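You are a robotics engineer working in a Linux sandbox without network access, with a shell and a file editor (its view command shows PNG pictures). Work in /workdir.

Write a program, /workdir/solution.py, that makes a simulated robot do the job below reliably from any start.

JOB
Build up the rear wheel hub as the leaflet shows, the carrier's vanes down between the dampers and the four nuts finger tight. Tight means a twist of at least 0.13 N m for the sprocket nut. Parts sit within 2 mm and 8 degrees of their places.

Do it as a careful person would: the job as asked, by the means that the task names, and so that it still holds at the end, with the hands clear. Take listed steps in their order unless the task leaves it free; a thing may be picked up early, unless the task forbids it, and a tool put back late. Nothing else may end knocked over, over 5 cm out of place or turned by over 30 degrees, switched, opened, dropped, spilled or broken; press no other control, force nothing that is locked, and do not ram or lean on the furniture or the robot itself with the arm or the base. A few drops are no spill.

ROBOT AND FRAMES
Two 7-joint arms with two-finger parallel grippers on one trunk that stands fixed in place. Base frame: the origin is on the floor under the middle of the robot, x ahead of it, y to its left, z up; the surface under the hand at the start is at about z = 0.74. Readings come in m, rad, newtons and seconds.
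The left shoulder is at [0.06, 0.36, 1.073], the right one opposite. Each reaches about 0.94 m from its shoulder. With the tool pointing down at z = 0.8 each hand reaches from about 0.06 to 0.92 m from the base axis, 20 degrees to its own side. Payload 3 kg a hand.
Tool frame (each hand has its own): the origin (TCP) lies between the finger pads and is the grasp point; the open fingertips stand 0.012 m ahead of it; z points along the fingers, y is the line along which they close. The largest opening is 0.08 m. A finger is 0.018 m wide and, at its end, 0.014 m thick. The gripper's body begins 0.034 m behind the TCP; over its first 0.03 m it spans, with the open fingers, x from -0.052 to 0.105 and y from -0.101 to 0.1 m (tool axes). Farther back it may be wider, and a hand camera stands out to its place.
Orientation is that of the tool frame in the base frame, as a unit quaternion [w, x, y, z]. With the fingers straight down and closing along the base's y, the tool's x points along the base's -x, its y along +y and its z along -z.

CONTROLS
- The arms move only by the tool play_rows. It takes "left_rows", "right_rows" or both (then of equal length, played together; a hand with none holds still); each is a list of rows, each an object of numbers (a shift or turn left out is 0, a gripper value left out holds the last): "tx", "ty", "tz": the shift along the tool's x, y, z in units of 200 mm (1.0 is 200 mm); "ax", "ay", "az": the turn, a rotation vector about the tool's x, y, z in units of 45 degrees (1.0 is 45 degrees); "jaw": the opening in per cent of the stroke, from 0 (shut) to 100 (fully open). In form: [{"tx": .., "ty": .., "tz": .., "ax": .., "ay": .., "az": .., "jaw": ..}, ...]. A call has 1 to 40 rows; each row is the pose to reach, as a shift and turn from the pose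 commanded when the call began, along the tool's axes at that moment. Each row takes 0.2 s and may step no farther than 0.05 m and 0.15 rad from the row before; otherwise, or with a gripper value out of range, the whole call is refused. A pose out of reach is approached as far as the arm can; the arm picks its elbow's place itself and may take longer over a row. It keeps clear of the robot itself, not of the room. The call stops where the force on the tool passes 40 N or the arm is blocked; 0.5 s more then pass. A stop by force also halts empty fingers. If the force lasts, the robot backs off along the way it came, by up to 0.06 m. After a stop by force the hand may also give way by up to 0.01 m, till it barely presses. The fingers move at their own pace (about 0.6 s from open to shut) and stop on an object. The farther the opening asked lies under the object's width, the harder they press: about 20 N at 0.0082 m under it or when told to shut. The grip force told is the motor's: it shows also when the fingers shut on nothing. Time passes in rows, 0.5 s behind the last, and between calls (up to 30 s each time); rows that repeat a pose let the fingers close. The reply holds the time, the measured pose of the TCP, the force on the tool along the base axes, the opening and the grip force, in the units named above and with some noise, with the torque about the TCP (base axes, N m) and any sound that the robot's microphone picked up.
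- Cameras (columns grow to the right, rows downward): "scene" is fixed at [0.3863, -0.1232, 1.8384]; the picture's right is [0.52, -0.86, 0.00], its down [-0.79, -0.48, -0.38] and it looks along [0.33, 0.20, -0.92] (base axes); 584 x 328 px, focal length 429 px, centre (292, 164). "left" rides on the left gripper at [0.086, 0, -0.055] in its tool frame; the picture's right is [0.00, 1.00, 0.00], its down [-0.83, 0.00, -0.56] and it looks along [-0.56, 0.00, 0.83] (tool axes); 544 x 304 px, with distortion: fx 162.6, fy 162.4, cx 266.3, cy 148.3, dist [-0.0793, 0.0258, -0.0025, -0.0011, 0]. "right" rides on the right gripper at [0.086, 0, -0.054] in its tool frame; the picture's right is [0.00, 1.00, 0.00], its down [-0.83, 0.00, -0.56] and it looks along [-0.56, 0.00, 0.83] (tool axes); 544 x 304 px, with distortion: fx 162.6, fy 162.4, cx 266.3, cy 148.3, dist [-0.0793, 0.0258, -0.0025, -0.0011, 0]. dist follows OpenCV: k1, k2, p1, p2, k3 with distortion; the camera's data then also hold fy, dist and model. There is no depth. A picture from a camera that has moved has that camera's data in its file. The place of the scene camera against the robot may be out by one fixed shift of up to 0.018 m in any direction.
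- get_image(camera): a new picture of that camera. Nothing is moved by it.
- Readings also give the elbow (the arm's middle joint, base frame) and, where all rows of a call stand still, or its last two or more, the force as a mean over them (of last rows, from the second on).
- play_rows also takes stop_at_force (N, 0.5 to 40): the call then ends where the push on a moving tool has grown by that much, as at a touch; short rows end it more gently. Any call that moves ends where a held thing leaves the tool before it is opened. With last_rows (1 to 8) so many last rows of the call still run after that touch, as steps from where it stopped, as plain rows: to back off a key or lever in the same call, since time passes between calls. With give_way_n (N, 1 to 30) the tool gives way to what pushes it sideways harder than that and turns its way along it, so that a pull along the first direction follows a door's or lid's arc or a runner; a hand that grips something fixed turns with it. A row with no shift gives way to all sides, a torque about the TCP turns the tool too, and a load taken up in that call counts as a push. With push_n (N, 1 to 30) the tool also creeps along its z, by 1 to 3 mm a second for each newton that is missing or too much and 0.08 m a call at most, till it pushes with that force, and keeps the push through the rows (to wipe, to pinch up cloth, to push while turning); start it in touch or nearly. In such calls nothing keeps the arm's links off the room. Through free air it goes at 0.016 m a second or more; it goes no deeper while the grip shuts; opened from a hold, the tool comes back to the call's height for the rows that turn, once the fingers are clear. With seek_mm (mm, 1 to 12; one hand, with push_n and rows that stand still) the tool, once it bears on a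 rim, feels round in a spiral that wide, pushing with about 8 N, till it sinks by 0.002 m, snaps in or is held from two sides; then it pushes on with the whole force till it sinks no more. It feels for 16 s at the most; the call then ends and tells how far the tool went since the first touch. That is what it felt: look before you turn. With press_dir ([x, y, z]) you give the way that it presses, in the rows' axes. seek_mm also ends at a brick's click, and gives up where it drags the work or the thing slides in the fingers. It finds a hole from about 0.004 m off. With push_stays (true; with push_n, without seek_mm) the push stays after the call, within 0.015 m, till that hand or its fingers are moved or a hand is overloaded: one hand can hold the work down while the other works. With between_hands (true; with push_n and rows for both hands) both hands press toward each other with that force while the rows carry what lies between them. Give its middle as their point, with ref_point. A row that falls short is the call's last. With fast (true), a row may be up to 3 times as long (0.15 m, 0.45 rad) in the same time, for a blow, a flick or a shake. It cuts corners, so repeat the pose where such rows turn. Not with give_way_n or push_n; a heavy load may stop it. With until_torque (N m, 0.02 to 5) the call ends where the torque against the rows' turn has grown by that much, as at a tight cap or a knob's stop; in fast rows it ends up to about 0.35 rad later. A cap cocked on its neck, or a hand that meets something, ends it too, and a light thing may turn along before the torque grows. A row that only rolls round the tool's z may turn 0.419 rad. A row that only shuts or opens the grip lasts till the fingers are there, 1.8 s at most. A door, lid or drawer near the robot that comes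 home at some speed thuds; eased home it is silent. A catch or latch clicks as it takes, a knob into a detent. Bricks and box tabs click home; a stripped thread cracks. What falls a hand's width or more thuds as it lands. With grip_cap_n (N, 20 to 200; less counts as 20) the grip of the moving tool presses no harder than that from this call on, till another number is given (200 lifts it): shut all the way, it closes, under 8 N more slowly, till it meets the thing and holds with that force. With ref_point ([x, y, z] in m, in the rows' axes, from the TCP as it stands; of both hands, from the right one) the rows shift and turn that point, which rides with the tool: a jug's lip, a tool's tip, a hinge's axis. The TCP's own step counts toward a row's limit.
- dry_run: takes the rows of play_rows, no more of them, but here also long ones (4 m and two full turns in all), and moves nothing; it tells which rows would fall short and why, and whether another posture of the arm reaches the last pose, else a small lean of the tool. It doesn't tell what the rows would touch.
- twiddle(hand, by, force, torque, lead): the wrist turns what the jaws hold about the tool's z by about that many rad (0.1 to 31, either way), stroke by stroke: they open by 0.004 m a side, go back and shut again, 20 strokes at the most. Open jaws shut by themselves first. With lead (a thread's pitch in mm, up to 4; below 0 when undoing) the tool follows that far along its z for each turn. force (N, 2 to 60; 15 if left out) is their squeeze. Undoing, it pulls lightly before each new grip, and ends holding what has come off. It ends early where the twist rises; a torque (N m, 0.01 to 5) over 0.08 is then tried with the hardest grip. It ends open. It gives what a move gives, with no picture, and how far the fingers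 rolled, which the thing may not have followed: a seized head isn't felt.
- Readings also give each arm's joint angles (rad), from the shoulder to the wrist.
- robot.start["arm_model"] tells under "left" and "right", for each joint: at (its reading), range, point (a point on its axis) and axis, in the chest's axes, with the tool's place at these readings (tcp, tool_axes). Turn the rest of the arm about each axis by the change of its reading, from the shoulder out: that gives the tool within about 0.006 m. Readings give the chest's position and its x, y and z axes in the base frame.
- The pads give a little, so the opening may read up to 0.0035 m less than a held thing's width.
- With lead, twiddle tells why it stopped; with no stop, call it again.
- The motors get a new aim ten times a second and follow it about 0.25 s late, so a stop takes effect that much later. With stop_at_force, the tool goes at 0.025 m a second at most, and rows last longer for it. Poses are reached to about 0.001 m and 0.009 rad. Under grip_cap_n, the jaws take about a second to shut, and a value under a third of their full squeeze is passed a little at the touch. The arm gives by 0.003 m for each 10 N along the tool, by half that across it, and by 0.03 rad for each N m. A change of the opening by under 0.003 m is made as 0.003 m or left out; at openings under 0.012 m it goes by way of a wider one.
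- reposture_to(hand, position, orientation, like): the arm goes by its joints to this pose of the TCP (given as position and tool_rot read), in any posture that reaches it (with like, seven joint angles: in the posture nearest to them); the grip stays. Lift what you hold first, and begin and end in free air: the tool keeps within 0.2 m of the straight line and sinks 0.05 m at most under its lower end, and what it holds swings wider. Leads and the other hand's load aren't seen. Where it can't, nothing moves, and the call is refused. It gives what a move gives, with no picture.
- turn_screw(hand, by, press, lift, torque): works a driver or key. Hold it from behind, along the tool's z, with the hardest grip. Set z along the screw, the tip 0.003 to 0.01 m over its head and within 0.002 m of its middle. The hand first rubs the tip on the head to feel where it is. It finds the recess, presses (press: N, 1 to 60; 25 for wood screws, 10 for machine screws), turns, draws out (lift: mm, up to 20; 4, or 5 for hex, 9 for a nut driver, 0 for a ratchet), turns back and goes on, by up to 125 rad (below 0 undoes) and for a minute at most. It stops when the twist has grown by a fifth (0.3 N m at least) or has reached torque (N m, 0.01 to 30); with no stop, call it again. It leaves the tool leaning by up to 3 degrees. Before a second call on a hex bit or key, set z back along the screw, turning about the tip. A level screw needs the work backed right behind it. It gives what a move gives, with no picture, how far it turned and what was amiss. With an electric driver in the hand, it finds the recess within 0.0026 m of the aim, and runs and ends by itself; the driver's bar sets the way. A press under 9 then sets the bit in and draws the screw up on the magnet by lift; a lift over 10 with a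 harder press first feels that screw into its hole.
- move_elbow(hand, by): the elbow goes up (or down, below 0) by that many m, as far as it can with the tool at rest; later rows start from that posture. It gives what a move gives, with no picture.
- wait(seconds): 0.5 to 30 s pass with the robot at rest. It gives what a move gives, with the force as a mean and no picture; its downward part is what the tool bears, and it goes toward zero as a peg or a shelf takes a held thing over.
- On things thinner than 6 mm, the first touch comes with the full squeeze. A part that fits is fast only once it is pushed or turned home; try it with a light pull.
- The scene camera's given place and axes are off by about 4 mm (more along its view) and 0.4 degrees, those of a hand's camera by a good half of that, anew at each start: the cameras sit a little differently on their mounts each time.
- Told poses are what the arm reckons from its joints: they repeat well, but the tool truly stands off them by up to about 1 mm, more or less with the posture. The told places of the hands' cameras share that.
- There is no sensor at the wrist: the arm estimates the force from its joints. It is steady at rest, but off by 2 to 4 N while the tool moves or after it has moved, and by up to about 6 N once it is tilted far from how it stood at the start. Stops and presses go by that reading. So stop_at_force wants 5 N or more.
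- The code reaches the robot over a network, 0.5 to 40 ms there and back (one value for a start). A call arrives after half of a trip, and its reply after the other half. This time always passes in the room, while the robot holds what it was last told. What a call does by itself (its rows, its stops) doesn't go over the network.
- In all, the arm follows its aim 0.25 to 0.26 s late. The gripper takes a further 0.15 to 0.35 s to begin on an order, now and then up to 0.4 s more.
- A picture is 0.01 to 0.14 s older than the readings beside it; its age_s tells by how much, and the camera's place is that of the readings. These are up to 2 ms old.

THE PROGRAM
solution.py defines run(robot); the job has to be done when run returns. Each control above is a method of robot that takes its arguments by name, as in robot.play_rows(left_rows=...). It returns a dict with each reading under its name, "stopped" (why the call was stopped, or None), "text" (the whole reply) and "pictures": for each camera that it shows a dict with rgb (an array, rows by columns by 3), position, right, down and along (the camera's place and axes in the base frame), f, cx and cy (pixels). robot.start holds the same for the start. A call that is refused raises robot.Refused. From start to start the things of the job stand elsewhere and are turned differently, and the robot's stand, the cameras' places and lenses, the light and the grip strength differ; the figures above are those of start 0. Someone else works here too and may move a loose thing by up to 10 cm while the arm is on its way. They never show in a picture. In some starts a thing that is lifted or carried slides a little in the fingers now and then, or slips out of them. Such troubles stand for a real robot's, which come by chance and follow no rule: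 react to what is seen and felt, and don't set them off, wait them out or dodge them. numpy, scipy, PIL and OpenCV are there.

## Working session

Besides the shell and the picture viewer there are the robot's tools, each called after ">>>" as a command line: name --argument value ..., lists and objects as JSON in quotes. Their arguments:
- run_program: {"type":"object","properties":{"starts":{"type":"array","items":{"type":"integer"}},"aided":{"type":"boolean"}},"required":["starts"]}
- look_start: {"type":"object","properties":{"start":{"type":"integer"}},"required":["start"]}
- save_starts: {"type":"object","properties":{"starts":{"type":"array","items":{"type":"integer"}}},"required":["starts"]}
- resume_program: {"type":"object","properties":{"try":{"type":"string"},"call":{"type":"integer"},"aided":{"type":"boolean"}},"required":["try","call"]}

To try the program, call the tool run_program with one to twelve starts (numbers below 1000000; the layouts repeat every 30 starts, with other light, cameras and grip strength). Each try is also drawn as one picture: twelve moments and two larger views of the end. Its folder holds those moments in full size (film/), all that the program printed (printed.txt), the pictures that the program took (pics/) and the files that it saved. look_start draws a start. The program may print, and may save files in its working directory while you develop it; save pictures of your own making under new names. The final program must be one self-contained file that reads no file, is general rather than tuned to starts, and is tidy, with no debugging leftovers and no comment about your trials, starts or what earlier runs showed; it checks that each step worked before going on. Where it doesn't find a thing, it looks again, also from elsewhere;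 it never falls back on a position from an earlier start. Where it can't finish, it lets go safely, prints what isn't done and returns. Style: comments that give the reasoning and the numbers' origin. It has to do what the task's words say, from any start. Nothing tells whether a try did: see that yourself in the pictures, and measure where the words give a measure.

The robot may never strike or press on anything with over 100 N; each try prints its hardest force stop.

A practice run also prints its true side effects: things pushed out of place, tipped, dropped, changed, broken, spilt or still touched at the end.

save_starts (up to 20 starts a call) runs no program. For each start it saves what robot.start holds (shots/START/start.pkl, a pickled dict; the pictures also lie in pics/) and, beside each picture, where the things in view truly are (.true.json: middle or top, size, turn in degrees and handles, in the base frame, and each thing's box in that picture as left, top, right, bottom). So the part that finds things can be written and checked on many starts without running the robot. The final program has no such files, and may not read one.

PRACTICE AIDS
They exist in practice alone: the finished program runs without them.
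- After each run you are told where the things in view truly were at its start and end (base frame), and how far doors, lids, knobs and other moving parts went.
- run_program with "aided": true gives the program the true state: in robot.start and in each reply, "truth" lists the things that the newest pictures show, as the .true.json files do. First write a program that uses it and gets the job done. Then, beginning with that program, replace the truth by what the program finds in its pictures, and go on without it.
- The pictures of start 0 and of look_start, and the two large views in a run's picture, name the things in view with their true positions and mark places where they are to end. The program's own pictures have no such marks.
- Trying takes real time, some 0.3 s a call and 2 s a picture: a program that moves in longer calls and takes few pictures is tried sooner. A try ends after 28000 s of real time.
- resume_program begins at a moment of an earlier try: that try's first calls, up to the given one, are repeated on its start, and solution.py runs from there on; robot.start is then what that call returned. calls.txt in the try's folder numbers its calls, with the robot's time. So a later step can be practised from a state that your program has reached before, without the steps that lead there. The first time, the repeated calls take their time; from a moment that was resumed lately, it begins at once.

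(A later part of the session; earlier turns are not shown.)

```bash
cd /workdir && ls && wc -l src/* && cat build.sh && cat src/10_geom.py src/20_shapes.py
```

```text
__pycache__
build.sh
dev
exp
pics
runs
shots
solution.py
src
start0
tmp
   88 src/10_geom.py
  211 src/20_shapes.py
  206 src/30_vision.py
  175 src/40_arm.py
   76 src/50_grasp.py
  507 src/60_job.py
 1263 total
#!/bin/bash
# build.sh [exp file]: solution.py = src (+ dev helpers + experiment)
cd /workdir
if [ -z "$1" ]; then cat src/*.py > solution.py; else cat src/*.py exp/dev.py "$1" > solution.py; fi
python -m py_compile solution.py && wc -l solution.py
import copy
import math
from dataclasses import dataclass

import cv2
import numpy as np
from scipy.spatial.transform import Rotation

# All lengths are in mm and all angles in degrees; poses are 4 x 4 matrices.

UP = np.array([0.0, 0.0, 1.0])


# ---------------------------------------------------------------- poses

def shift(x=0.0, y=0.0, z=0.0):
    pose = np.eye(4)
    pose[:3, 3] = x, y, z
    return pose


def turn(x=0.0, y=0.0, z=0.0):
    """The pose that turns by this rotation vector."""
    pose = np.eye(4)
    pose[:3, :3] = Rotation.from_rotvec([x, y, z], degrees=True).as_matrix()
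    return pose


def upright(position, yaw=0.0):
    return shift(*position) @ turn(z=yaw)


def inverse(pose):
    return np.linalg.inv(pose)


def carry(pose, points):
    return np.asarray(points, float) @ pose[:3, :3].T + pose[:3, 3]


def rotation_vector(pose):
    return Rotation.from_matrix(pose[:3, :3]).as_rotvec(degrees=True)


def yaw_of(pose):
    return math.degrees(math.atan2(pose[1, 0] - pose[0, 1], pose[0, 0] + pose[1, 1]))


def lean_of(pose):
    return math.degrees(math.acos(np.clip(pose[2, 2], -1, 1)))


def levelled(pose, height=None):
    """The pose without its lean, and at this height if one is given."""
    return upright((*pose[:2, 3], pose[2, 3] if height is None else height), yaw_of(pose))


def at_least(pose, height):
    return shift(z=max(0.0, height - pose[2, 3])) @ pose


def nudged(pose, step):
    """The pose shifted by step[:3] and turned about its own origin by step[3:]."""
    out = turn(*step[3:]) @ pose
    out[:3, 3] = pose[:3, 3] + step[:3]
    return out


def difference(pose, other):
    """The step that nudges the other pose onto this one."""
    return np.r_[pose[:3, 3] - other[:3, 3], rotation_vector(pose @ inverse(other))]


def wrapped(angle, period=360.0):
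    return (angle + period / 2) % period - period / 2


def heading(angle):
    return np.array([math.cos(math.radians(angle)), math.sin(math.radians(angle)), 0.0])


def apart(a, b):
    """Level distance between two poses."""
    return float(np.linalg.norm(a[:2, 3] - b[:2, 3]))


def unit(v):
    return v / (np.linalg.norm(v, axis=-1, keepdims=True) + 1e-12)


# ---------------------------------------------------------------- shapes
# An edge is sampled as rows of (point, direction, normal of the face on its left, normal of
# the face on its right); it is looked for where just one of the two faces is turned to the
# camera. A solid is a convex body, as rows (normal, offset); it hides what lies behind it.

def edge(a, b, left=UP, right=-UP, step=2.0, trim=0.12):
    a, b = np.array(a, float), np.array(b, float)
    count = max(1, round(np.linalg.norm(b - a) / step))
    along = trim + (1 - 2 * trim) * (np.arange(count) + 0.5) / count
    rest = np.tile(np.r_[unit(b - a), left, right], (count, 1))
    return np.hstack([a + along[:, None] * (b - a), rest])


def circle(radius, count=32, centre=(0, 0), start=0.0):
    return np.array([radius * heading(start + 360 * i / count)[:2] + centre for i in range(count)])


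def spun(polygon, angle):
    return np.array(polygon, float) @ turn(z=angle)[:2, :2].T


def line(polygon, z, step=2.0):
    """A closed line on a face that looks up, seen from every side."""
    corners = [np.r_[p, z] for p in polygon]
    return np.vstack([edge(a, b, step=step) for a, b in zip(corners, corners[1:] + corners[:1])])


def ring(radius, z, centre=(0, 0), sense=1):
    """A circle; with sense 1 the part lies inside it, with -1 outside."""
    count = int(np.clip(radius * 3, 20, 150))
    inscribed = radius / math.cos(math.pi / count)
    return line(circle(inscribed, count, centre)[::sense], z, step=99)


def body(*levels, step=2.0):
    """Outline edges and solid of a body through (polygon, z) levels, from the bottom up."""
    corners = np.array([[np.r_[p, z] for p in polygon] for polygon, z in levels])
    ahead = np.roll(corners, -1, axis=1)
    walls = unit(np.cross((ahead - corners)[:-1], corners[1:] - corners[:-1]))
    count = corners.shape[1]
    faces = np.concatenate([[np.tile(-UP, (count, 1))], walls, [np.tile(UP, (count, 1))]])
    edges = []
    for k in range(len(levels)):
        for i in range(count):
            edges.append(edge(corners[k, i], ahead[k, i], faces[k + 1, i], faces[k, i], step))
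            if k:
                edges.append(edge(corners[k - 1, i], corners[k, i], faces[k, i - 1], faces[k, i], step))
    offsets = (walls * corners[:-1]).sum(-1, keepdims=True)
    solid = np.vstack([np.concatenate([walls, offsets], -1).reshape(-1, 4),
                       np.r_[UP, levels[-1][1]], np.r_[-UP, -levels[0][1]]])
    return np.vstack(edges), solid


def block(polygon, bottom, top):
    return body((polygon, bottom), (polygon, top), step=99)[1]


def box(x0, x1, y0, y1):
    return [(x0, y0), (x1, y0), (x1, y1), (x0, y1)]


def carry_edges(pose, edges):
    out = (edges.reshape(-1, 4, 3) @ pose[:3, :3].T).reshape(-1, 12)
    out[:, :3] += pose[:3, 3]
    return out


def carry_solid(pose, solid):
    normals = solid[:, :3] @ pose[:3, :3].T
    return np.column_stack([normals, solid[:, 3] + normals @ pose[:3, 3]])


def fourfold(edges):
    return np.vstack([carry_edges(turn(z=90 * k), np.vstack(edges)) for k in range(4)])


@dataclass(eq=False)
class Mark:
    """What gives a part away from afar: circles of these radii (negative: the part lies outside
    the circle), blurred by so much, at this level under its top, and in this tone."""
    radii: tuple
    blur: float
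    level: float = 0.0
    tone: tuple = None


@dataclass(eq=False)
class Shape:
    """What a part looks like. Its origin lies on its axis, in its top face."""
    name: str
    edges: np.ndarray
    solids: list
    radius: float
    tops: tuple             # its top over the table: as it is laid out, or lying on a tray or on the table
    mark: Mark
    sure: float             # the share of its edges that has to be found; look-alikes stay under it
    tone: tuple = None      # the mix of colours in which it outshines all around it; None for bare metal
    period: float = 0       # the turn after which it looks the same; 0 if it is round
    hue: object = None      # a test of the colours of its middle, of its top and of what lies around it

    @property
    def large(self):
        """Whether it covers the hub's face."""
        return self.radius > 60

    def solids_at(self, pose):
        return [carry_solid(pose, solid) for solid in self.solids]


DARK, GOLD, RED, BLUE = (-0.33, -0.34, -0.33), (0.6, 0.3, -0.9), (0.8, -0.8, 0), (-0.7, 0, 0.7)

# The measures below were taken from hand-camera pictures of the parts from many sides.
HUB_HEIGHT = 67.0   # its top face over the table
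AXLE_TOP = 61.0     # over the hub's top face


def hub_shape(inner=29.7, outer=58.4, rib=2.3, rim=66.5, flange=74.6, ledge=15.0, low=9.0, floor=14.6, bore=17.5, seat=6.9):
    """Eight pockets between two octagons, parted by four tall ribs (along x and y) and four low ones.

    The square foot lies along the tall ribs, and tells them from the low ones at a glance.
    """
    cos, sin = math.cos(math.pi / 8), math.sin(math.pi / 8)
    quarter = []
    for side in (1, -1):
        for z in (0, -floor):
            ends = [((wall - rib * sin) / cos, side * rib, z) for wall in (inner, outer)]
            quarter.append(edge(*ends))
            for wall, end in zip((inner, outer), ends):
                quarter.append(edge(end, wall / cos * heading(45 * side) + z * UP))
        for z in (-low, -floor):
            quarter.append(carry_edges(turn(z=45), edge((34, side * rib, z), (58, side * rib, z))))
    foot, plate = body((box(-80, 80, -80, 80), -HUB_HEIGHT), (box(-80, 80, -80, 80), 10 - HUB_HEIGHT), step=2.5)
    edges = [fourfold(quarter), ring(bore, 0), ring(bore, -seat), ring(rim, 0), ring(flange, -ledge), foot]
    solids = [block(circle(flange), -23, -max(ledge, floor)), block(circle(9, 12), -15, AXLE_TOP), plate]
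    for k in range(8):
        outside = [r * heading(a)[:2] for r, a in ((outer / cos, 0), (rim, 0), (rim, 22.5), (rim, 45), (outer / cos, 45))]
        inside = [r * heading(a)[:2] for r, a in ((bore, 0), (inner / cos, 0), (inner / cos, 45), (bore, 45))]
        solids += [block(spun(outside, 45 * k), -15, 0), block(spun(inside, 45 * k), -15, 0),
                   block(spun(box(30, 64, -rib, rib), 45 * k), -15, -low * (k % 2))]
    return Shape('hub', np.vstack(edges), solids, flange, (HUB_HEIGHT,), Mark((rim, bore), 1.5), 0.5, period=90)


def damper_shape(length=27.6, narrow=16.0, wide=39.1, wall=22.4, bevel=2.3, inset=1.7):
    """A wedge with its wide side toward +x, chamfered at the top and a little at the foot."""
    def wedge(less):
        x, near, far = length / 2 - less, narrow / 2 - 0.67 * less, wide / 2 - 1.5 * less
        return [(-x, -near), (x, -far), (x, far), (-x, near)]
    edges, solid = body((wedge(0), -wall), (wedge(0), -bevel), (wedge(inset), 0))
    return Shape('damper', edges, [solid], 22.0, (28, 24), Mark((21,), 5, 12, DARK), 0.8, DARK, 360,
                 lambda middle, top, around: middle.sum() < 0.5 * around.sum())


def nut_shape(flats=16.9, height=10.9, bore=5.05):
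    """17 mm across the flats, which face +y and -y."""
    hexagon = circle(flats / 2 / math.cos(math.pi / 6), 6)
    edges, solid = body((hexagon, -height), (hexagon, 0))
    return Shape('nut', np.vstack([edges, ring(bore, 0)]), [solid], 9.8, (15, 11), Mark((10,), 2, 5, DARK), 0.58,
                 period=60, hue=lambda middle, top, around: middle.sum() < 0.35 * around.sum())


def washer_shape(radius=10.7, bore=5.45):
    return Shape('washer', np.vstack([ring(radius, 0), ring(bore, 0)]), [block(circle(11), -2.5, 0)], 11.0, (14.5, 6.5, 2.5),
                 Mark((radius, bore), 0.8), 0.55, hue=lambda middle, top, around: 0.7 < middle.sum() / around.sum() < 1.3)


def bearing_shape(outer=14.8, inner=9.95):
    """The races mirror what is around them; only the red seal has dependable edges."""
    edges = np.vstack([ring(outer, 0), ring(inner, 0, sense=-1)])
    return Shape('bearing', edges, [block(circle(17.5), -14, 0)], 17.5, (18, 14), Mark((outer, -inner), 1, 0, RED), 0.6, RED)


def collar_shape(radius=12.7, height=14.0, bore=7.6, bevel=0.8):
    wall, end = circle(radius), circle(radius - bevel)
    edges, solid = body((end, -height), (wall, bevel - height), (wall, -bevel), (end, 0), step=2.6)
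    return Shape('collar', np.vstack([edges, ring(bore, 0, sense=-1)]), [solid], 13.0, (18, 14), Mark((radius,), 2, 5, BLUE), 0.4,
                 hue=lambda middle, top, around: top[2] > 1.5 * top[0] + 10)


def carrier_shape(disc=66.1, boss=20.0, rise=19.1, bore=7.9, stud=4.8, reach=54.15, tall=20.7):
    """Its origin lies in the top of the disc; the studs stand along x and y, the vanes between."""
    edges = [ring(disc, 0), ring(boss, 0), ring(boss, rise), ring(bore, rise)]
    solids = [block(circle(disc, 60), -8, 0)]
    posts = [(boss, rise, (0, 0))] + [(stud, tall, reach * heading(90 * k)[:2]) for k in range(4)]
    for radius, height, centre in posts:
        outline, solid = body((circle(radius, 24, centre), 0), (circle(radius, 24, centre), height))
        edges.append(outline[abs(outline[:, 5]) > 0.5])
        solids.append(solid)
    edges += [ring(stud, tall, centre) for _, _, centre in posts[1:]]
    return Shape('carrier', np.vstack(edges), solids, 67.0, (28, 24), Mark((disc,), 1.5), 0.6, period=90)


def sprocket_shape(spoke=13.65, inner=31.1, outer=65.7, hole=5.05, reach=54.1, bore=20.4):
    """Four spokes along x and y, each with a stud hole, and four windows between them.

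    The walls of these openings are gold too, so only those rims count that hide their wall.
    """
    def rim(corners):
        corners = [np.r_[p, 0] for p in corners]
        return np.vstack([edge(a, b, UP, np.cross(unit(b - a), UP)) for a, b in zip(corners, corners[1:] + corners[:1])])
    near, far = (math.degrees(math.asin(spoke / r)) for r in (inner, outer))
    window = [inner * heading(a)[:2] for a in np.linspace(near, 90 - near, 7)]
    window += [outer * heading(a)[:2] for a in np.linspace(90 - far, far, 30)]
    edges = [fourfold([rim(window), rim(circle(hole, 20, (reach, 0))[::-1])]), rim(circle(bore, 60)[::-1])]
    solids = [block(outline, -6, 0) for outline in (circle(inner), box(-70, 70, -spoke, spoke), box(-spoke, spoke, -70, 70))]
    return Shape('sprocket', np.vstack(edges), solids, 84.5, (30, 10, 6), Mark((-bore, 80), 2.5, 0, GOLD), 0.6, GOLD, 90)


HUB, DAMPER, NUT, WASHER = hub_shape(), damper_shape(), nut_shape(), washer_shape()
BEARING, COLLAR, CARRIER, SPROCKET = bearing_shape(), collar_shape(), carrier_shape(), sprocket_shape()
```

```bash
cd /workdir && cat src/30_vision.py
```

```text
# ---------------------------------------------------------------- pictures

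BENCH = 550, 960    # from the table's front edge to the foot of the leaflet, which shows the parts too
HAND_ROWS = 18      # the last rows of a hand camera's picture show the hand's own body
EDGE_FULL = 12.0    # grey levels per pixel from which an edge counts in full
EDGE_FAINT = 3.0    # ... and under which it is taken for grain


class View:
    """One picture of a hand camera, with the camera's pose and the solids that the hand puts in the way."""

    def __init__(self, picture, pose, blinds):
        self.pose, self.blinds = pose, blinds
        self.lens = picture['f'], picture['fy'], picture['cx'], picture['cy']
        self.distortion = picture['dist']
        self.image = cv2.GaussianBlur(picture['rgb'].astype(np.float32), (0, 0), 0.5)

    def seen_from(self, frame):
        """The same picture, with everything told in another frame."""
        view = copy.copy(self)
        view.pose, view.blinds = inverse(frame) @ self.pose, [carry_solid(inverse(frame), solid) for solid in self.blinds]
        return view

    def project(self, points):
        local = (points - self.pose[:3, 3]) @ self.pose[:3, :3]
        depth = np.maximum(local[..., 2], 1e-3)
        x, y = local[..., 0] / depth, local[..., 1] / depth
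        k1, k2, p1, p2, k3 = self.distortion
        r2 = np.minimum(x * x + y * y, 6)   # the polynomial folds back beyond the picture's corners
        gain = 1 + r2 * (k1 + r2 * (k2 + r2 * k3))
        fx, fy, cx, cy = self.lens
        return np.stack([cx + fx * (x * gain + 2 * p1 * x * y + p2 * (r2 + 2 * x * x)),
                         cy + fy * (y * gain + p1 * (r2 + 2 * y * y) + 2 * p2 * x * y)], -1)

    def shows(self, pixels):
        height, width = self.image.shape[:2]
        return ((pixels > 3) & (pixels < (width - 4, height - HAND_ROWS))).all(-1)

    def sample(self, pixels, tone=None):
        """Colours (or the one tone) at a 2-d array of pixels."""
        pixels = np.clip(pixels, -9, 9999).astype(np.float32)
        colours = cv2.remap(self.image, pixels[..., 0], pixels[..., 1], cv2.INTER_CUBIC, borderMode=cv2.BORDER_REPLICATE)
        return colours if tone is None else colours @ np.float32(tone)[:, None]

    def hidden(self, points, solids):
        """Which points have a solid between them and the camera. Solids are shrunk so as not to hide their own edges."""
        out = np.zeros(len(points), bool)
        sight = self.pose[:3, 3] - points
        for solid in [*solids, *self.blinds]:
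            rate = sight @ solid[:, :3].T
            at = (solid[:, 3] - 0.4 - points @ solid[:, :3].T) / np.where(rate == 0, 1e-9, rate)
            out |= np.where(rate < 0, at, 0).max(1).clip(0) < np.where(rate >= 0, at, 1).min(1).clip(max=1)
        return out

    def edges_of(self, shape, pose, others=()):
        """Points of the shape's visible edges, and there the picture's direction into the part."""
        edges = carry_edges(pose, shape.edges)
        sight = self.pose[:3, 3] - edges[:, :3]
        left, right = (sight * edges[:, 6:9]).sum(1), (sight * edges[:, 9:]).sum(1)
        keep = (left * right <= 0) & self.shows(self.project(edges[:, :3]))
        keep[keep] = ~self.hidden(edges[keep, :3], [*shape.solids_at(pose), *others])
        points = edges[keep, :3]
        along = unit(self.project(points + 0.1 * edges[keep, 3:6]) - self.project(points))
        return points, np.sign(left[keep, None]) * along[:, ::-1] * (1, -1)

    def slope(self, profiles, tone):
        """Edge strength along profiles of colours that were sampled half a pixel apart."""
        rise = profiles[:, 2:] - profiles[:, :-2]
        return np.linalg.norm(rise, axis=-1) / math.sqrt(3) if tone is None else rise[..., 0]

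    def nearest_edges(self, points, inward, tone, reach):
        """For each point, how many pixels inward the picture has an edge, how strong it is, and whether it runs the right way."""
        steps = np.arange(-int(2 * reach) - 2, int(2 * reach) + 3) / 2
        pixels = self.project(points)[:, None] + steps[:, None] * inward[:, None]
        along = 0.7 * inward[:, None, ::-1] * (1, -1)
        profiles = np.stack([self.sample(pixels + k * along, tone) for k in (-1, 0, 1)])
        slope = self.slope(profiles.mean(0), tone)
        before, here, after, steps = slope[:, :-2], slope[:, 1:-1], slope[:, 2:], steps[2:-2]
        merit = ((here >= before) & (here > after)) * np.sqrt(here.clip(0)) * np.exp(-0.8 * (steps / reach) ** 2)
        best = np.arange(len(points)), merit.argmax(1)
        bend = np.minimum(before[best] - 2 * here[best] + after[best], -1e-6)
        between = np.clip(0.25 * (before[best] - after[best]) / bend, -0.25, 0.25)
        lengthwise = np.sqrt((((profiles[2] - profiles[0])[:, 2:-2][best] / 1.4) ** 2).mean(-1))
        return steps[best[1]] + between, here[best] * (merit[best] > 0), lengthwise < 0.45 * here[best]


def edge_equations(view, shape, pose, others, reach):
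    """Weighted equations 'motion of the points x gradient = offset found' for one view of a shape."""
    points, inward = view.edges_of(shape, pose, others)
    if not len(points):
        return points, points, np.zeros(0), np.zeros(0, bool)
    offset, strength, straight = view.nearest_edges(points, inward, shape.tone, reach)
    pixels = view.project(points)
    gradient = np.stack([((view.project(points + 0.1 * axis) - pixels) * inward).sum(1) * 10 for axis in np.eye(3)], 1)
    clear = strength > EDGE_FAINT
    weight = np.sqrt(clear * np.minimum(strength / EDGE_FULL, 1) / (1 + (offset / (0.25 + 0.2 * reach)) ** 2))
    weight /= 0.7       # pixels; neighbouring points err together, so each counts for less than its own scatter
    return points, gradient * weight[:, None], offset * weight, clear & straight & (abs(offset) < 0.7)


def motion_rows(points, gradient, about):
    return np.hstack([gradient, np.radians(np.cross(points - about, gradient))])


def refine(shape, pose, views, slack, others=(), expected=None, reaches=(3, 2.5, 2, 2, 1.5, 1.5, 1.2, 1.2)):
    """Fits the shape's edges to the pictures. Returns the pose and the share of its edges that were found.

    slack: how far the pose may plausibly lie from the expected one (x, y, z, and about x, y, z).
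    """
    expected = pose if expected is None else expected
    stiffness = np.diag(1 / np.array(slack, float) ** 2)
    for reach in reaches:
        normal, pull, found = stiffness.copy(), stiffness @ difference(expected, pose), []
        for view in views:
            points, gradient, offset, hits = edge_equations(view, shape, pose, others, reach)
            rows = motion_rows(points, gradient, pose[:3, 3])
            normal += rows.T @ rows
            pull += rows.T @ offset
            found.append(hits)
        pose = nudged(pose, np.linalg.solve(normal, pull))
    found = np.concatenate(found)
    return pose, found.sum() / max(len(found), 20)


def search(shape, poses, views, span, others=()):
    """The best of these poses, each also shifted in the level by up to span."""
    distance = min(np.linalg.norm(view.pose[:3, 3] - poses[0][:3, 3]) for view in views)
    pitch = max(1.3 * distance / views[0].lens[0], span / 25)      # a little over a pixel
    steps = np.arange(-int(span / pitch), int(span / pitch) + 1) * pitch
    shifts = np.array([(x, y, 0) for x in steps for y in steps])
    best, best_score = poses[0], -1.0
    for pose in poses:
        score, count = np.zeros(len(shifts)), 0
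        for view in views:
            points, inward = view.edges_of(shape, pose, others)
            every = 1 + len(points) // 200
            points, inward = points[::every], inward[::every]
            if len(points):
                pixels = view.project(points + shifts[:, None])
                sides = [view.sample(pixels + k * inward, shape.tone).reshape(pixels[..., 0].size, -1) for k in (-0.7, 0, 0.7)]
                slope = view.slope(np.stack(sides, 1), shape.tone).reshape(pixels.shape[:2])
                score += np.tanh(slope / (2 * EDGE_FULL)).sum(1)
                count += len(points)
        score /= max(count, 20)
        if score.max() > best_score:
            best, best_score = shift(*shifts[score.argmax()]) @ pose, score.max()
    return best


def turned(shape, pose, steps=None):
    """The pose, turned by so many steps either way (or all round); a step moves the part's rim by a few pixels."""
    step = min(15.0, 200 / shape.radius)
    angles = np.arange(0, shape.period, step) if steps is None else step * np.arange(-steps, steps + 1)
    return [pose @ turn(z=angle) for angle in angles] if shape.period else [pose]


def identify(shape, poses, views, span, slack, others=()):
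    """The pose of the part that lies about like one of these, or None if the pictures don't show one."""
    pose, share = refine(shape, search(shape, poses, views, span, others), views, slack, others)
    return pose if share >= shape.sure else None


def sightings(shape, view, top, pitch=1.25):
    """Places where the picture may show the part with its top at this height, the likeliest first.

    The picture is laid flat at the height of the part's mark, where the mark is the same circles everywhere.
    """
    mark = shape.mark
    xs, ys = np.arange(BENCH[0] - 70, BENCH[1] + 70, pitch), view.pose[1, 3] + np.arange(-330, 330, pitch)
    grid = np.stack(np.meshgrid(xs, ys, top - mark.level, indexing='ij'), -1)[:, :, 0]
    pixels = view.project(grid)
    shown = view.shows(pixels) & ~view.hidden(grid.reshape(-1, 3), ()).reshape(grid.shape[:2])
    along_x, along_y = np.gradient(view.sample(pixels, mark.tone), axis=(0, 1))
    slope = along_x + 1j * along_y
    # Squaring a slope drops its sign; on metal only its direction counts, from 4 grey levels on.
    power = 2 if mark.tone is None else 1
    field = shown * (slope ** power).mean(-1) / ((abs(slope) ** 2).mean(-1) + 16 if power == 2 else 20)
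    half = int((max(map(abs, mark.radii)) + 3 * mark.blur) / pitch)
    steps = np.arange(-half, half + 1) * pitch
    at = steps[:, None] + 1j * steps
    kernel = sum(np.exp(-0.5 * ((abs(at) - abs(r)) / mark.blur) ** 2) * (-np.sign(r) * np.exp(1j * np.angle(at))) ** power / abs(r)
                 for r in mark.radii)
    kernel /= abs(kernel).sum()
    score = sum(cv2.filter2D(np.float32(part(field)), -1, np.float32(part(kernel)), borderType=cv2.BORDER_CONSTANT)
                for part in (np.real, np.imag))
    peaks = (score == cv2.dilate(score, np.ones((13, 13)))) & (score > 0.1) & (grid[..., 0] > BENCH[0]) & (grid[..., 0] < BENCH[1])
    return grid[peaks][np.argsort(-score[peaks])] + mark.level * UP


def has_hue(shape, pose, view):
    rings = [np.c_[circle(radius), np.zeros(32)] for radius in (2.0, 0.8 * shape.radius, 2 * shape.radius)]
    return shape.hue is None or shape.hue(*np.median(view.sample(view.project(carry(pose, rings))), axis=1).clip(1))


def find(shape, view, top, count, allowed, others=()):
    """Poses of up to count such parts in the picture, at the places that are allowed."""
    found = []
    for position in [p for p in sightings(shape, view, top) if allowed(p)][:2 * count + 3]:
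        if len(found) < count and all(math.dist(position[:2], pose[:2, 3]) > shape.radius for pose in found):
            span = 3 + min(shape.radius, 24) / 4
            pose = identify(shape, turned(shape, upright(position)), [view], span, (5, 5, 2, 0.3, 0.3, 10), others)
            if pose is not None and has_hue(shape, pose, view):
                found.append(levelled(pose))
    return found
```

```bash
cd /workdir && cat src/40_arm.py src/50_grasp.py
```

```text
# ---------------------------------------------------------------- arms

DOWN = np.diag([-1.0, 1.0, -1.0, 1.0])      # fingers down, closing along y, camera on the robot's side
TIP = 12.0          # the fingertips stand this far ahead of the TCP
STROKE = 80.0
TABLE = 740.0       # as the task tells it; each arm then feels for it


def tool_at(position, yaw, tilt=0.0):
    """A tool pose. The tilt is about the closing line and swings the fingers away from the camera's side."""
    return upright(position, yaw) @ turn(y=-tilt) @ DOWN


def tool_yaw(pose):
    return math.degrees(math.atan2(-pose[0, 1], pose[1, 1]))


class Arm:
    """One arm with its gripper and its camera."""

    def __init__(self, robot, side):
        self.robot, self.side = robot, side
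        self.sign = 1 if side == 'left' else -1
        self.shoulder = np.array([60.0, 360.0 * self.sign, 1073.0])
        self.read(robot.start)
        self.aim, self.aim_doubt = self.tool.copy(), 1.0
        self.told_mount = inverse(self.tool) @ self.camera_pose(robot.start['pictures'][side])
        self.mount = self.told_mount.copy()
        self.table = TABLE      # the table's height as this arm reckons it
        self.parked = False

    def read(self, reply):
        value = lambda name: np.array(reply[f'{self.side}_{name}'], float)
        self.tool = shift(*1000 * value('position'))
        self.tool[:3, :3] = Rotation.from_quat(np.roll(value('tool_rot'), -1)).as_matrix()
        self.force, self.opening = value('force'), 1000 * float(value('opening'))
        self.joints = np.degrees(value('joint angles'))
        self.reply = reply

    @staticmethod
    def camera_pose(picture):
        pose = shift(*1000 * np.array(picture['position']))
        axes = np.column_stack([picture['right'], picture['down'], picture['along']])
        pose[:3, :3] = Rotation.from_matrix(axes).as_matrix()
        return pose

    def look(self):
        picture = self.robot.get_image(camera=self.side)['pictures'][self.side]
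        tool = self.camera_pose(picture) @ inverse(self.told_mount)     # its axes are told more finely than the tool's
        tool[:3, 3] = self.tool[:3, 3]
        half = self.opening / 2
        fingers = [block(box(-11, 11, half - 2, half + 30), -40, TIP + 1), block(box(-11, 11, -half - 30, 2 - half), -40, TIP + 1)]
        view = View(picture, tool @ self.mount, [carry_solid(tool, finger) for finger in fingers])
        view.tool = tool
        return view

    def bearing_to(self, position):
        return math.degrees(math.atan2(position[1] - self.shoulder[1], position[0] - self.shoulder[0]))

    def roll(self, pose):
        """How far the last joint would be from the middle of its range (which spans 164 degrees either way)."""
        return wrapped(tool_yaw(pose) - self.bearing_to(pose[:3, 3]) + 45 * self.sign)

    def stretch(self, pose):
        """Distance from shoulder to wrist, which lies 207 behind the TCP and 88 to the side. The arm is straight at 719."""
        arm = pose[:3, 3] - 207 * pose[:3, 2] - self.shoulder
        along = arm @ pose[:3, 2]
        return math.hypot(along, math.sqrt(arm @ arm - along ** 2) - 88)

    def play(self, poses, jaw=None, **options):
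        """One call through these poses. Returns why it was stopped, or None."""
        rows = []
        for pose in poses:
            step = inverse(self.aim) @ pose
            row = dict(zip(('tx', 'ty', 'tz', 'ax', 'ay', 'az'), map(float, [*step[:3, 3] / 200, *rotation_vector(step) / 45])))
            rows.append(row if jaw is None else {**row, 'jaw': float(np.clip(100 * jaw / STROKE, 0, 100))})
        self.read(self.robot.play_rows(**{self.side + '_rows': rows}, **options))
        self.aim_doubt += (0.003 * np.linalg.norm(poses[-1][:3, 3] - self.aim[:3, 3])) ** 2 + 0.01
        self.aim = poses[-1].copy()
        if self.reply['stopped'] or 'push_n' in options or 'give_way_n' in options:
            self.lose_aim()
        return self.reply['stopped']

    def lose_aim(self):
        """After a stop or a press the commanded pose lies off the measured one by what the arm gives."""
        along = self.tool[:3, 2]
        self.aim, self.aim_doubt = shift(*0.5 * along * max(0.0, -self.force @ along)) @ self.tool, 2.0

    def correct_aim(self):
        """Rows count from the commanded pose, which isn't told. In free air the tool stands within
        about 0.5 of it, so the reading corrects the running estimate."""
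        miss = difference(self.tool, self.aim)
        gain = 1.0 if np.linalg.norm(miss[:3]) > 5 else self.aim_doubt / (self.aim_doubt + 0.25)
        self.aim, self.aim_doubt = nudged(self.aim, gain * miss), self.aim_doubt * (1 - gain)

    def path(self, start, target, pace):
        """Poses on the straight way to the target, with the wrist turning the way round that its range allows."""
        first, last = tool_yaw(start), tool_yaw(target)
        spin = wrapped(last - first)
        if abs(spin) > 20:
            whole = self.roll(target) - self.roll(start) + self.bearing_to(target[:3, 3]) - self.bearing_to(start[:3, 3])
            spin += 360 * round((whole - spin) / 360)
        leaning = turn(z=-first) @ start
        swing = rotation_vector(turn(z=-last) @ target @ inverse(leaning))
        way = target[:3, 3] - start[:3, 3]
        count = max(1, math.ceil(np.linalg.norm(way) / pace), math.ceil(math.hypot(spin, *swing) / 8))
        poses = []
        for share in np.arange(1, count + 1) / count:
            poses.append(turn(z=first + share * spin) @ turn(*share * swing) @ leaning)
            poses[-1][:3, 3] = start[:3, 3] + share * way
        return poses

    def go(self, *targets, pace=40.0, rest=1, jaw=None, free=True, **options):
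        """Moves through the targets, at pace mm a row. free: nothing is touched at the end."""
        poses = [self.aim]
        for target in targets:
            poses += self.path(poses[-1], target, pace)
        poses = poses[1:] + [poses[-1]] * rest
        while poses:
            count = 1      # a rotation vector tells turns of under 180 degrees only
            while count < min(40, len(poses)) and np.linalg.norm(rotation_vector(inverse(self.aim) @ poses[count])) < 165:
                count += 1
            stopped = self.play(poses[:count], jaw, **options)
            if stopped:
                return stopped
            poses = poses[count:]
        if free and rest:
            self.correct_aim()
        return None

    def home_in(self, target, within=0.3, tries=5):
        """The joints move in steps of about a millimetre at the tool, so it takes some tries to stand right on a pose."""
        for _ in range(tries):
            miss = difference(target, self.tool)
            if np.linalg.norm(miss[:2]) < within and abs(miss[2]) < 1 and np.linalg.norm(miss[3:]) < 0.5:
                return
            self.go(nudged(self.aim, miss), rest=0)

    def rise(self, height, **options):
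        return self.go(shift(z=height) @ self.aim, **options)

    def set_jaw(self, opening, **options):
        return self.play([self.aim], opening, **options)

    def press(self, force, seconds, **options):
        """Creeps along the fingers till the tool pushes with this force."""
        return self.play([self.aim] * round(seconds / 0.2), push_n=force, **options)


def fit_mount(arm, views, hub):
    """Finds how the camera truly sits on the hand, from views of the hub all round.

    Each view alone puts the hub somewhere else; the mount is what makes them agree.
    Returns the hub's pose, or None if it isn't there in all of them.
    """
    normal = np.diag(1 / np.array([20, 20, 20, 1, 1, 10, 2, 2, 2, 0.3, 0.3, 0.3]) ** 2)
    pull = np.zeros(12)
    for view in views:
        poses = [shift(z=z) @ pose for z in range(-12, 13, 4) for pose in turned(HUB, hub, 1)]
        seen = identify(HUB, poses, [view], 12, (10, 10, 10, 0.5, 0.5, 10))
        if seen is None:
            return None
        points, gradient, offset, _ = edge_equations(view, HUB, seen, (), 1.2)
        part = motion_rows(points, gradient, seen[:3, 3])
        camera = -motion_rows(points, gradient, view.pose[:3, 3]) @ np.kron(np.eye(2), view.tool[:3, :3])
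        rows = np.hstack([part, camera])
        normal += rows.T @ rows
        pull += rows.T @ (offset + part @ difference(seen, hub))
    step = np.linalg.solve(normal, pull)
    arm.mount = nudged(arm.mount, step[6:])
    for view in views:
        view.pose = view.tool @ arm.mount
    return nudged(hub, step[:6])


# ---------------------------------------------------------------- grips

@dataclass(eq=False)
class Handling:
    """How a part is held and put in its seat. Heights count from where it is when seated."""
    grips: list         # (position, yaw) of the tool on the part
    width: float        # the opening that a good grip reads
    wide: float         # the opening with which the fingers go round it
    entry: float        # under this height it may meet the axle, a stud or its neighbours
    release: float      # it is let go here, where it is well guided and the hand is still clear
    probe: tuple        # the opening with which the fingertips then feel it, and how far over its top
    tilt: float = 35.0  # how far the hand may lean to reach it
    spare: float = 3.5  # the grip still holds when the fingertips come to rest this much higher

    def grasps(self):
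        tilts = np.arange(-self.tilt, self.tilt + 1, 5)
        return [tool_at(position, yaw, tilt) for position, yaw in self.grips for tilt in tilts]


def all_round(height, step=15, start=0):
    return [((0, 0, height), yaw) for yaw in range(start, 360, step)]


HANDLING = {
    # The palm would meet the axle before the bearing is down, and the fingertips can't reach it there.
    BEARING: Handling(all_round(3), 34.3, 48, 68, 18, None, spare=6.5),
    # One pad lies on a slanting side and the other on the wide end's corner, so the wedge can't squirt out.
    DAMPER: Handling([((6.9, -2.9 * side, 6), 22.5 * side + flip) for side in (1, -1) for flip in (0, 180)],
                     34.3, 48, 24, 8.5, (0, 0), tilt=15),
    # These two are taken by the boss and through the windows, between the studs.
    CARRIER: Handling(all_round(15, 90, 45), 38.6, 58, 68.5, 0, (20, 20), tilt=10),
    SPROCKET: Handling(all_round(3, 90, 45), 59.7, 78, 44.5, 3, (48, 0), tilt=15),
    WASHER: Handling(all_round(7), 21.1, 38, 15.7, 6.5, (14, 0), tilt=25),
    # A nut is screwed on by the wrist, so it has to sit square in the hand. It goes 3 onto the stud's plain tip.
    NUT: Handling(all_round(3.5, 60), 16.5, 33, 13.3, 10, (12.5, 0), tilt=0),
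    COLLAR: Handling(all_round(3), 25.3, 40, 25.4, 1.5, (18, 0), spare=6.5),
}


def hand_outline(opening):
    """Points on the fingers, the palm and the camera, in the tool's frame."""
    fingers = [(x, side * (opening / 2 + y), z) for x in (-9, 0, 9) for side in (1, -1)
               for y, z in ((0, TIP), (14, TIP), (19, -12), (26, -34))]
    palm = [(x, y, z) for x, z in ((-32, -60), (-22, -34), (0, -34), (22, -34), (32, -60)) for y in range(-100, 101, 10)]
    bulge = [(x, y, -45) for x in (-42, -52) for y in range(-30, 31, 10)]
    camera = [(x, y, -33 if x < 70 else -40) for x in range(35, 106, 10) for y in range(-24, 25, 8)]
    return np.array(fingers + palm + bulge + camera, float)


def clearance(tool, opening, posts, table):
    """The least room between the hand and upright cylinders (x, y, radius, top), the trays' rims or the leaflet."""
    points = carry(tool, hand_outline(opening))
    posts = np.array(posts, float).reshape(-1, 4)
    beside = np.linalg.norm(points[:, None, :2] - posts[:, :2], axis=-1) - posts[:, 2]
    from_posts = np.maximum(beside, points[:, 2:] - posts[:, 3]).min(initial=math.inf)
    from_rims = points[24:, 2].min() - (table + 17)     # the fingertips feel their own way past a rim
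    from_leaflet = (BENCH[1] + 10 + 0.2 * (points[:, 2] - table) - points[:, 0]).min()      # it leans back
    return min(from_posts, from_rims, from_leaflet)


def strain(arm, tool, opening, posts):
    """How awkward a pose of the hand is; infinite where it can't be had."""
    if abs(arm.roll(tool)) > 150 or arm.stretch(tool) > 712:
        return math.inf
    room = clearance(tool, opening, posts, arm.table)
    if room < 0:
        return math.inf
    askew = abs(wrapped(tool_yaw(tool) - arm.bearing_to(tool[:3, 3])))
    return askew / 90 + lean_of(tool @ DOWN) / 5 + max(0.0, arm.stretch(tool) - 695) / 3 + max(0.0, 8 - room)


def alike(shape, pose):
    """All poses in which the part would sit in the same way."""
    return [pose @ turn(z=angle) for angle in np.arange(0, 360, shape.period or 15)]
```

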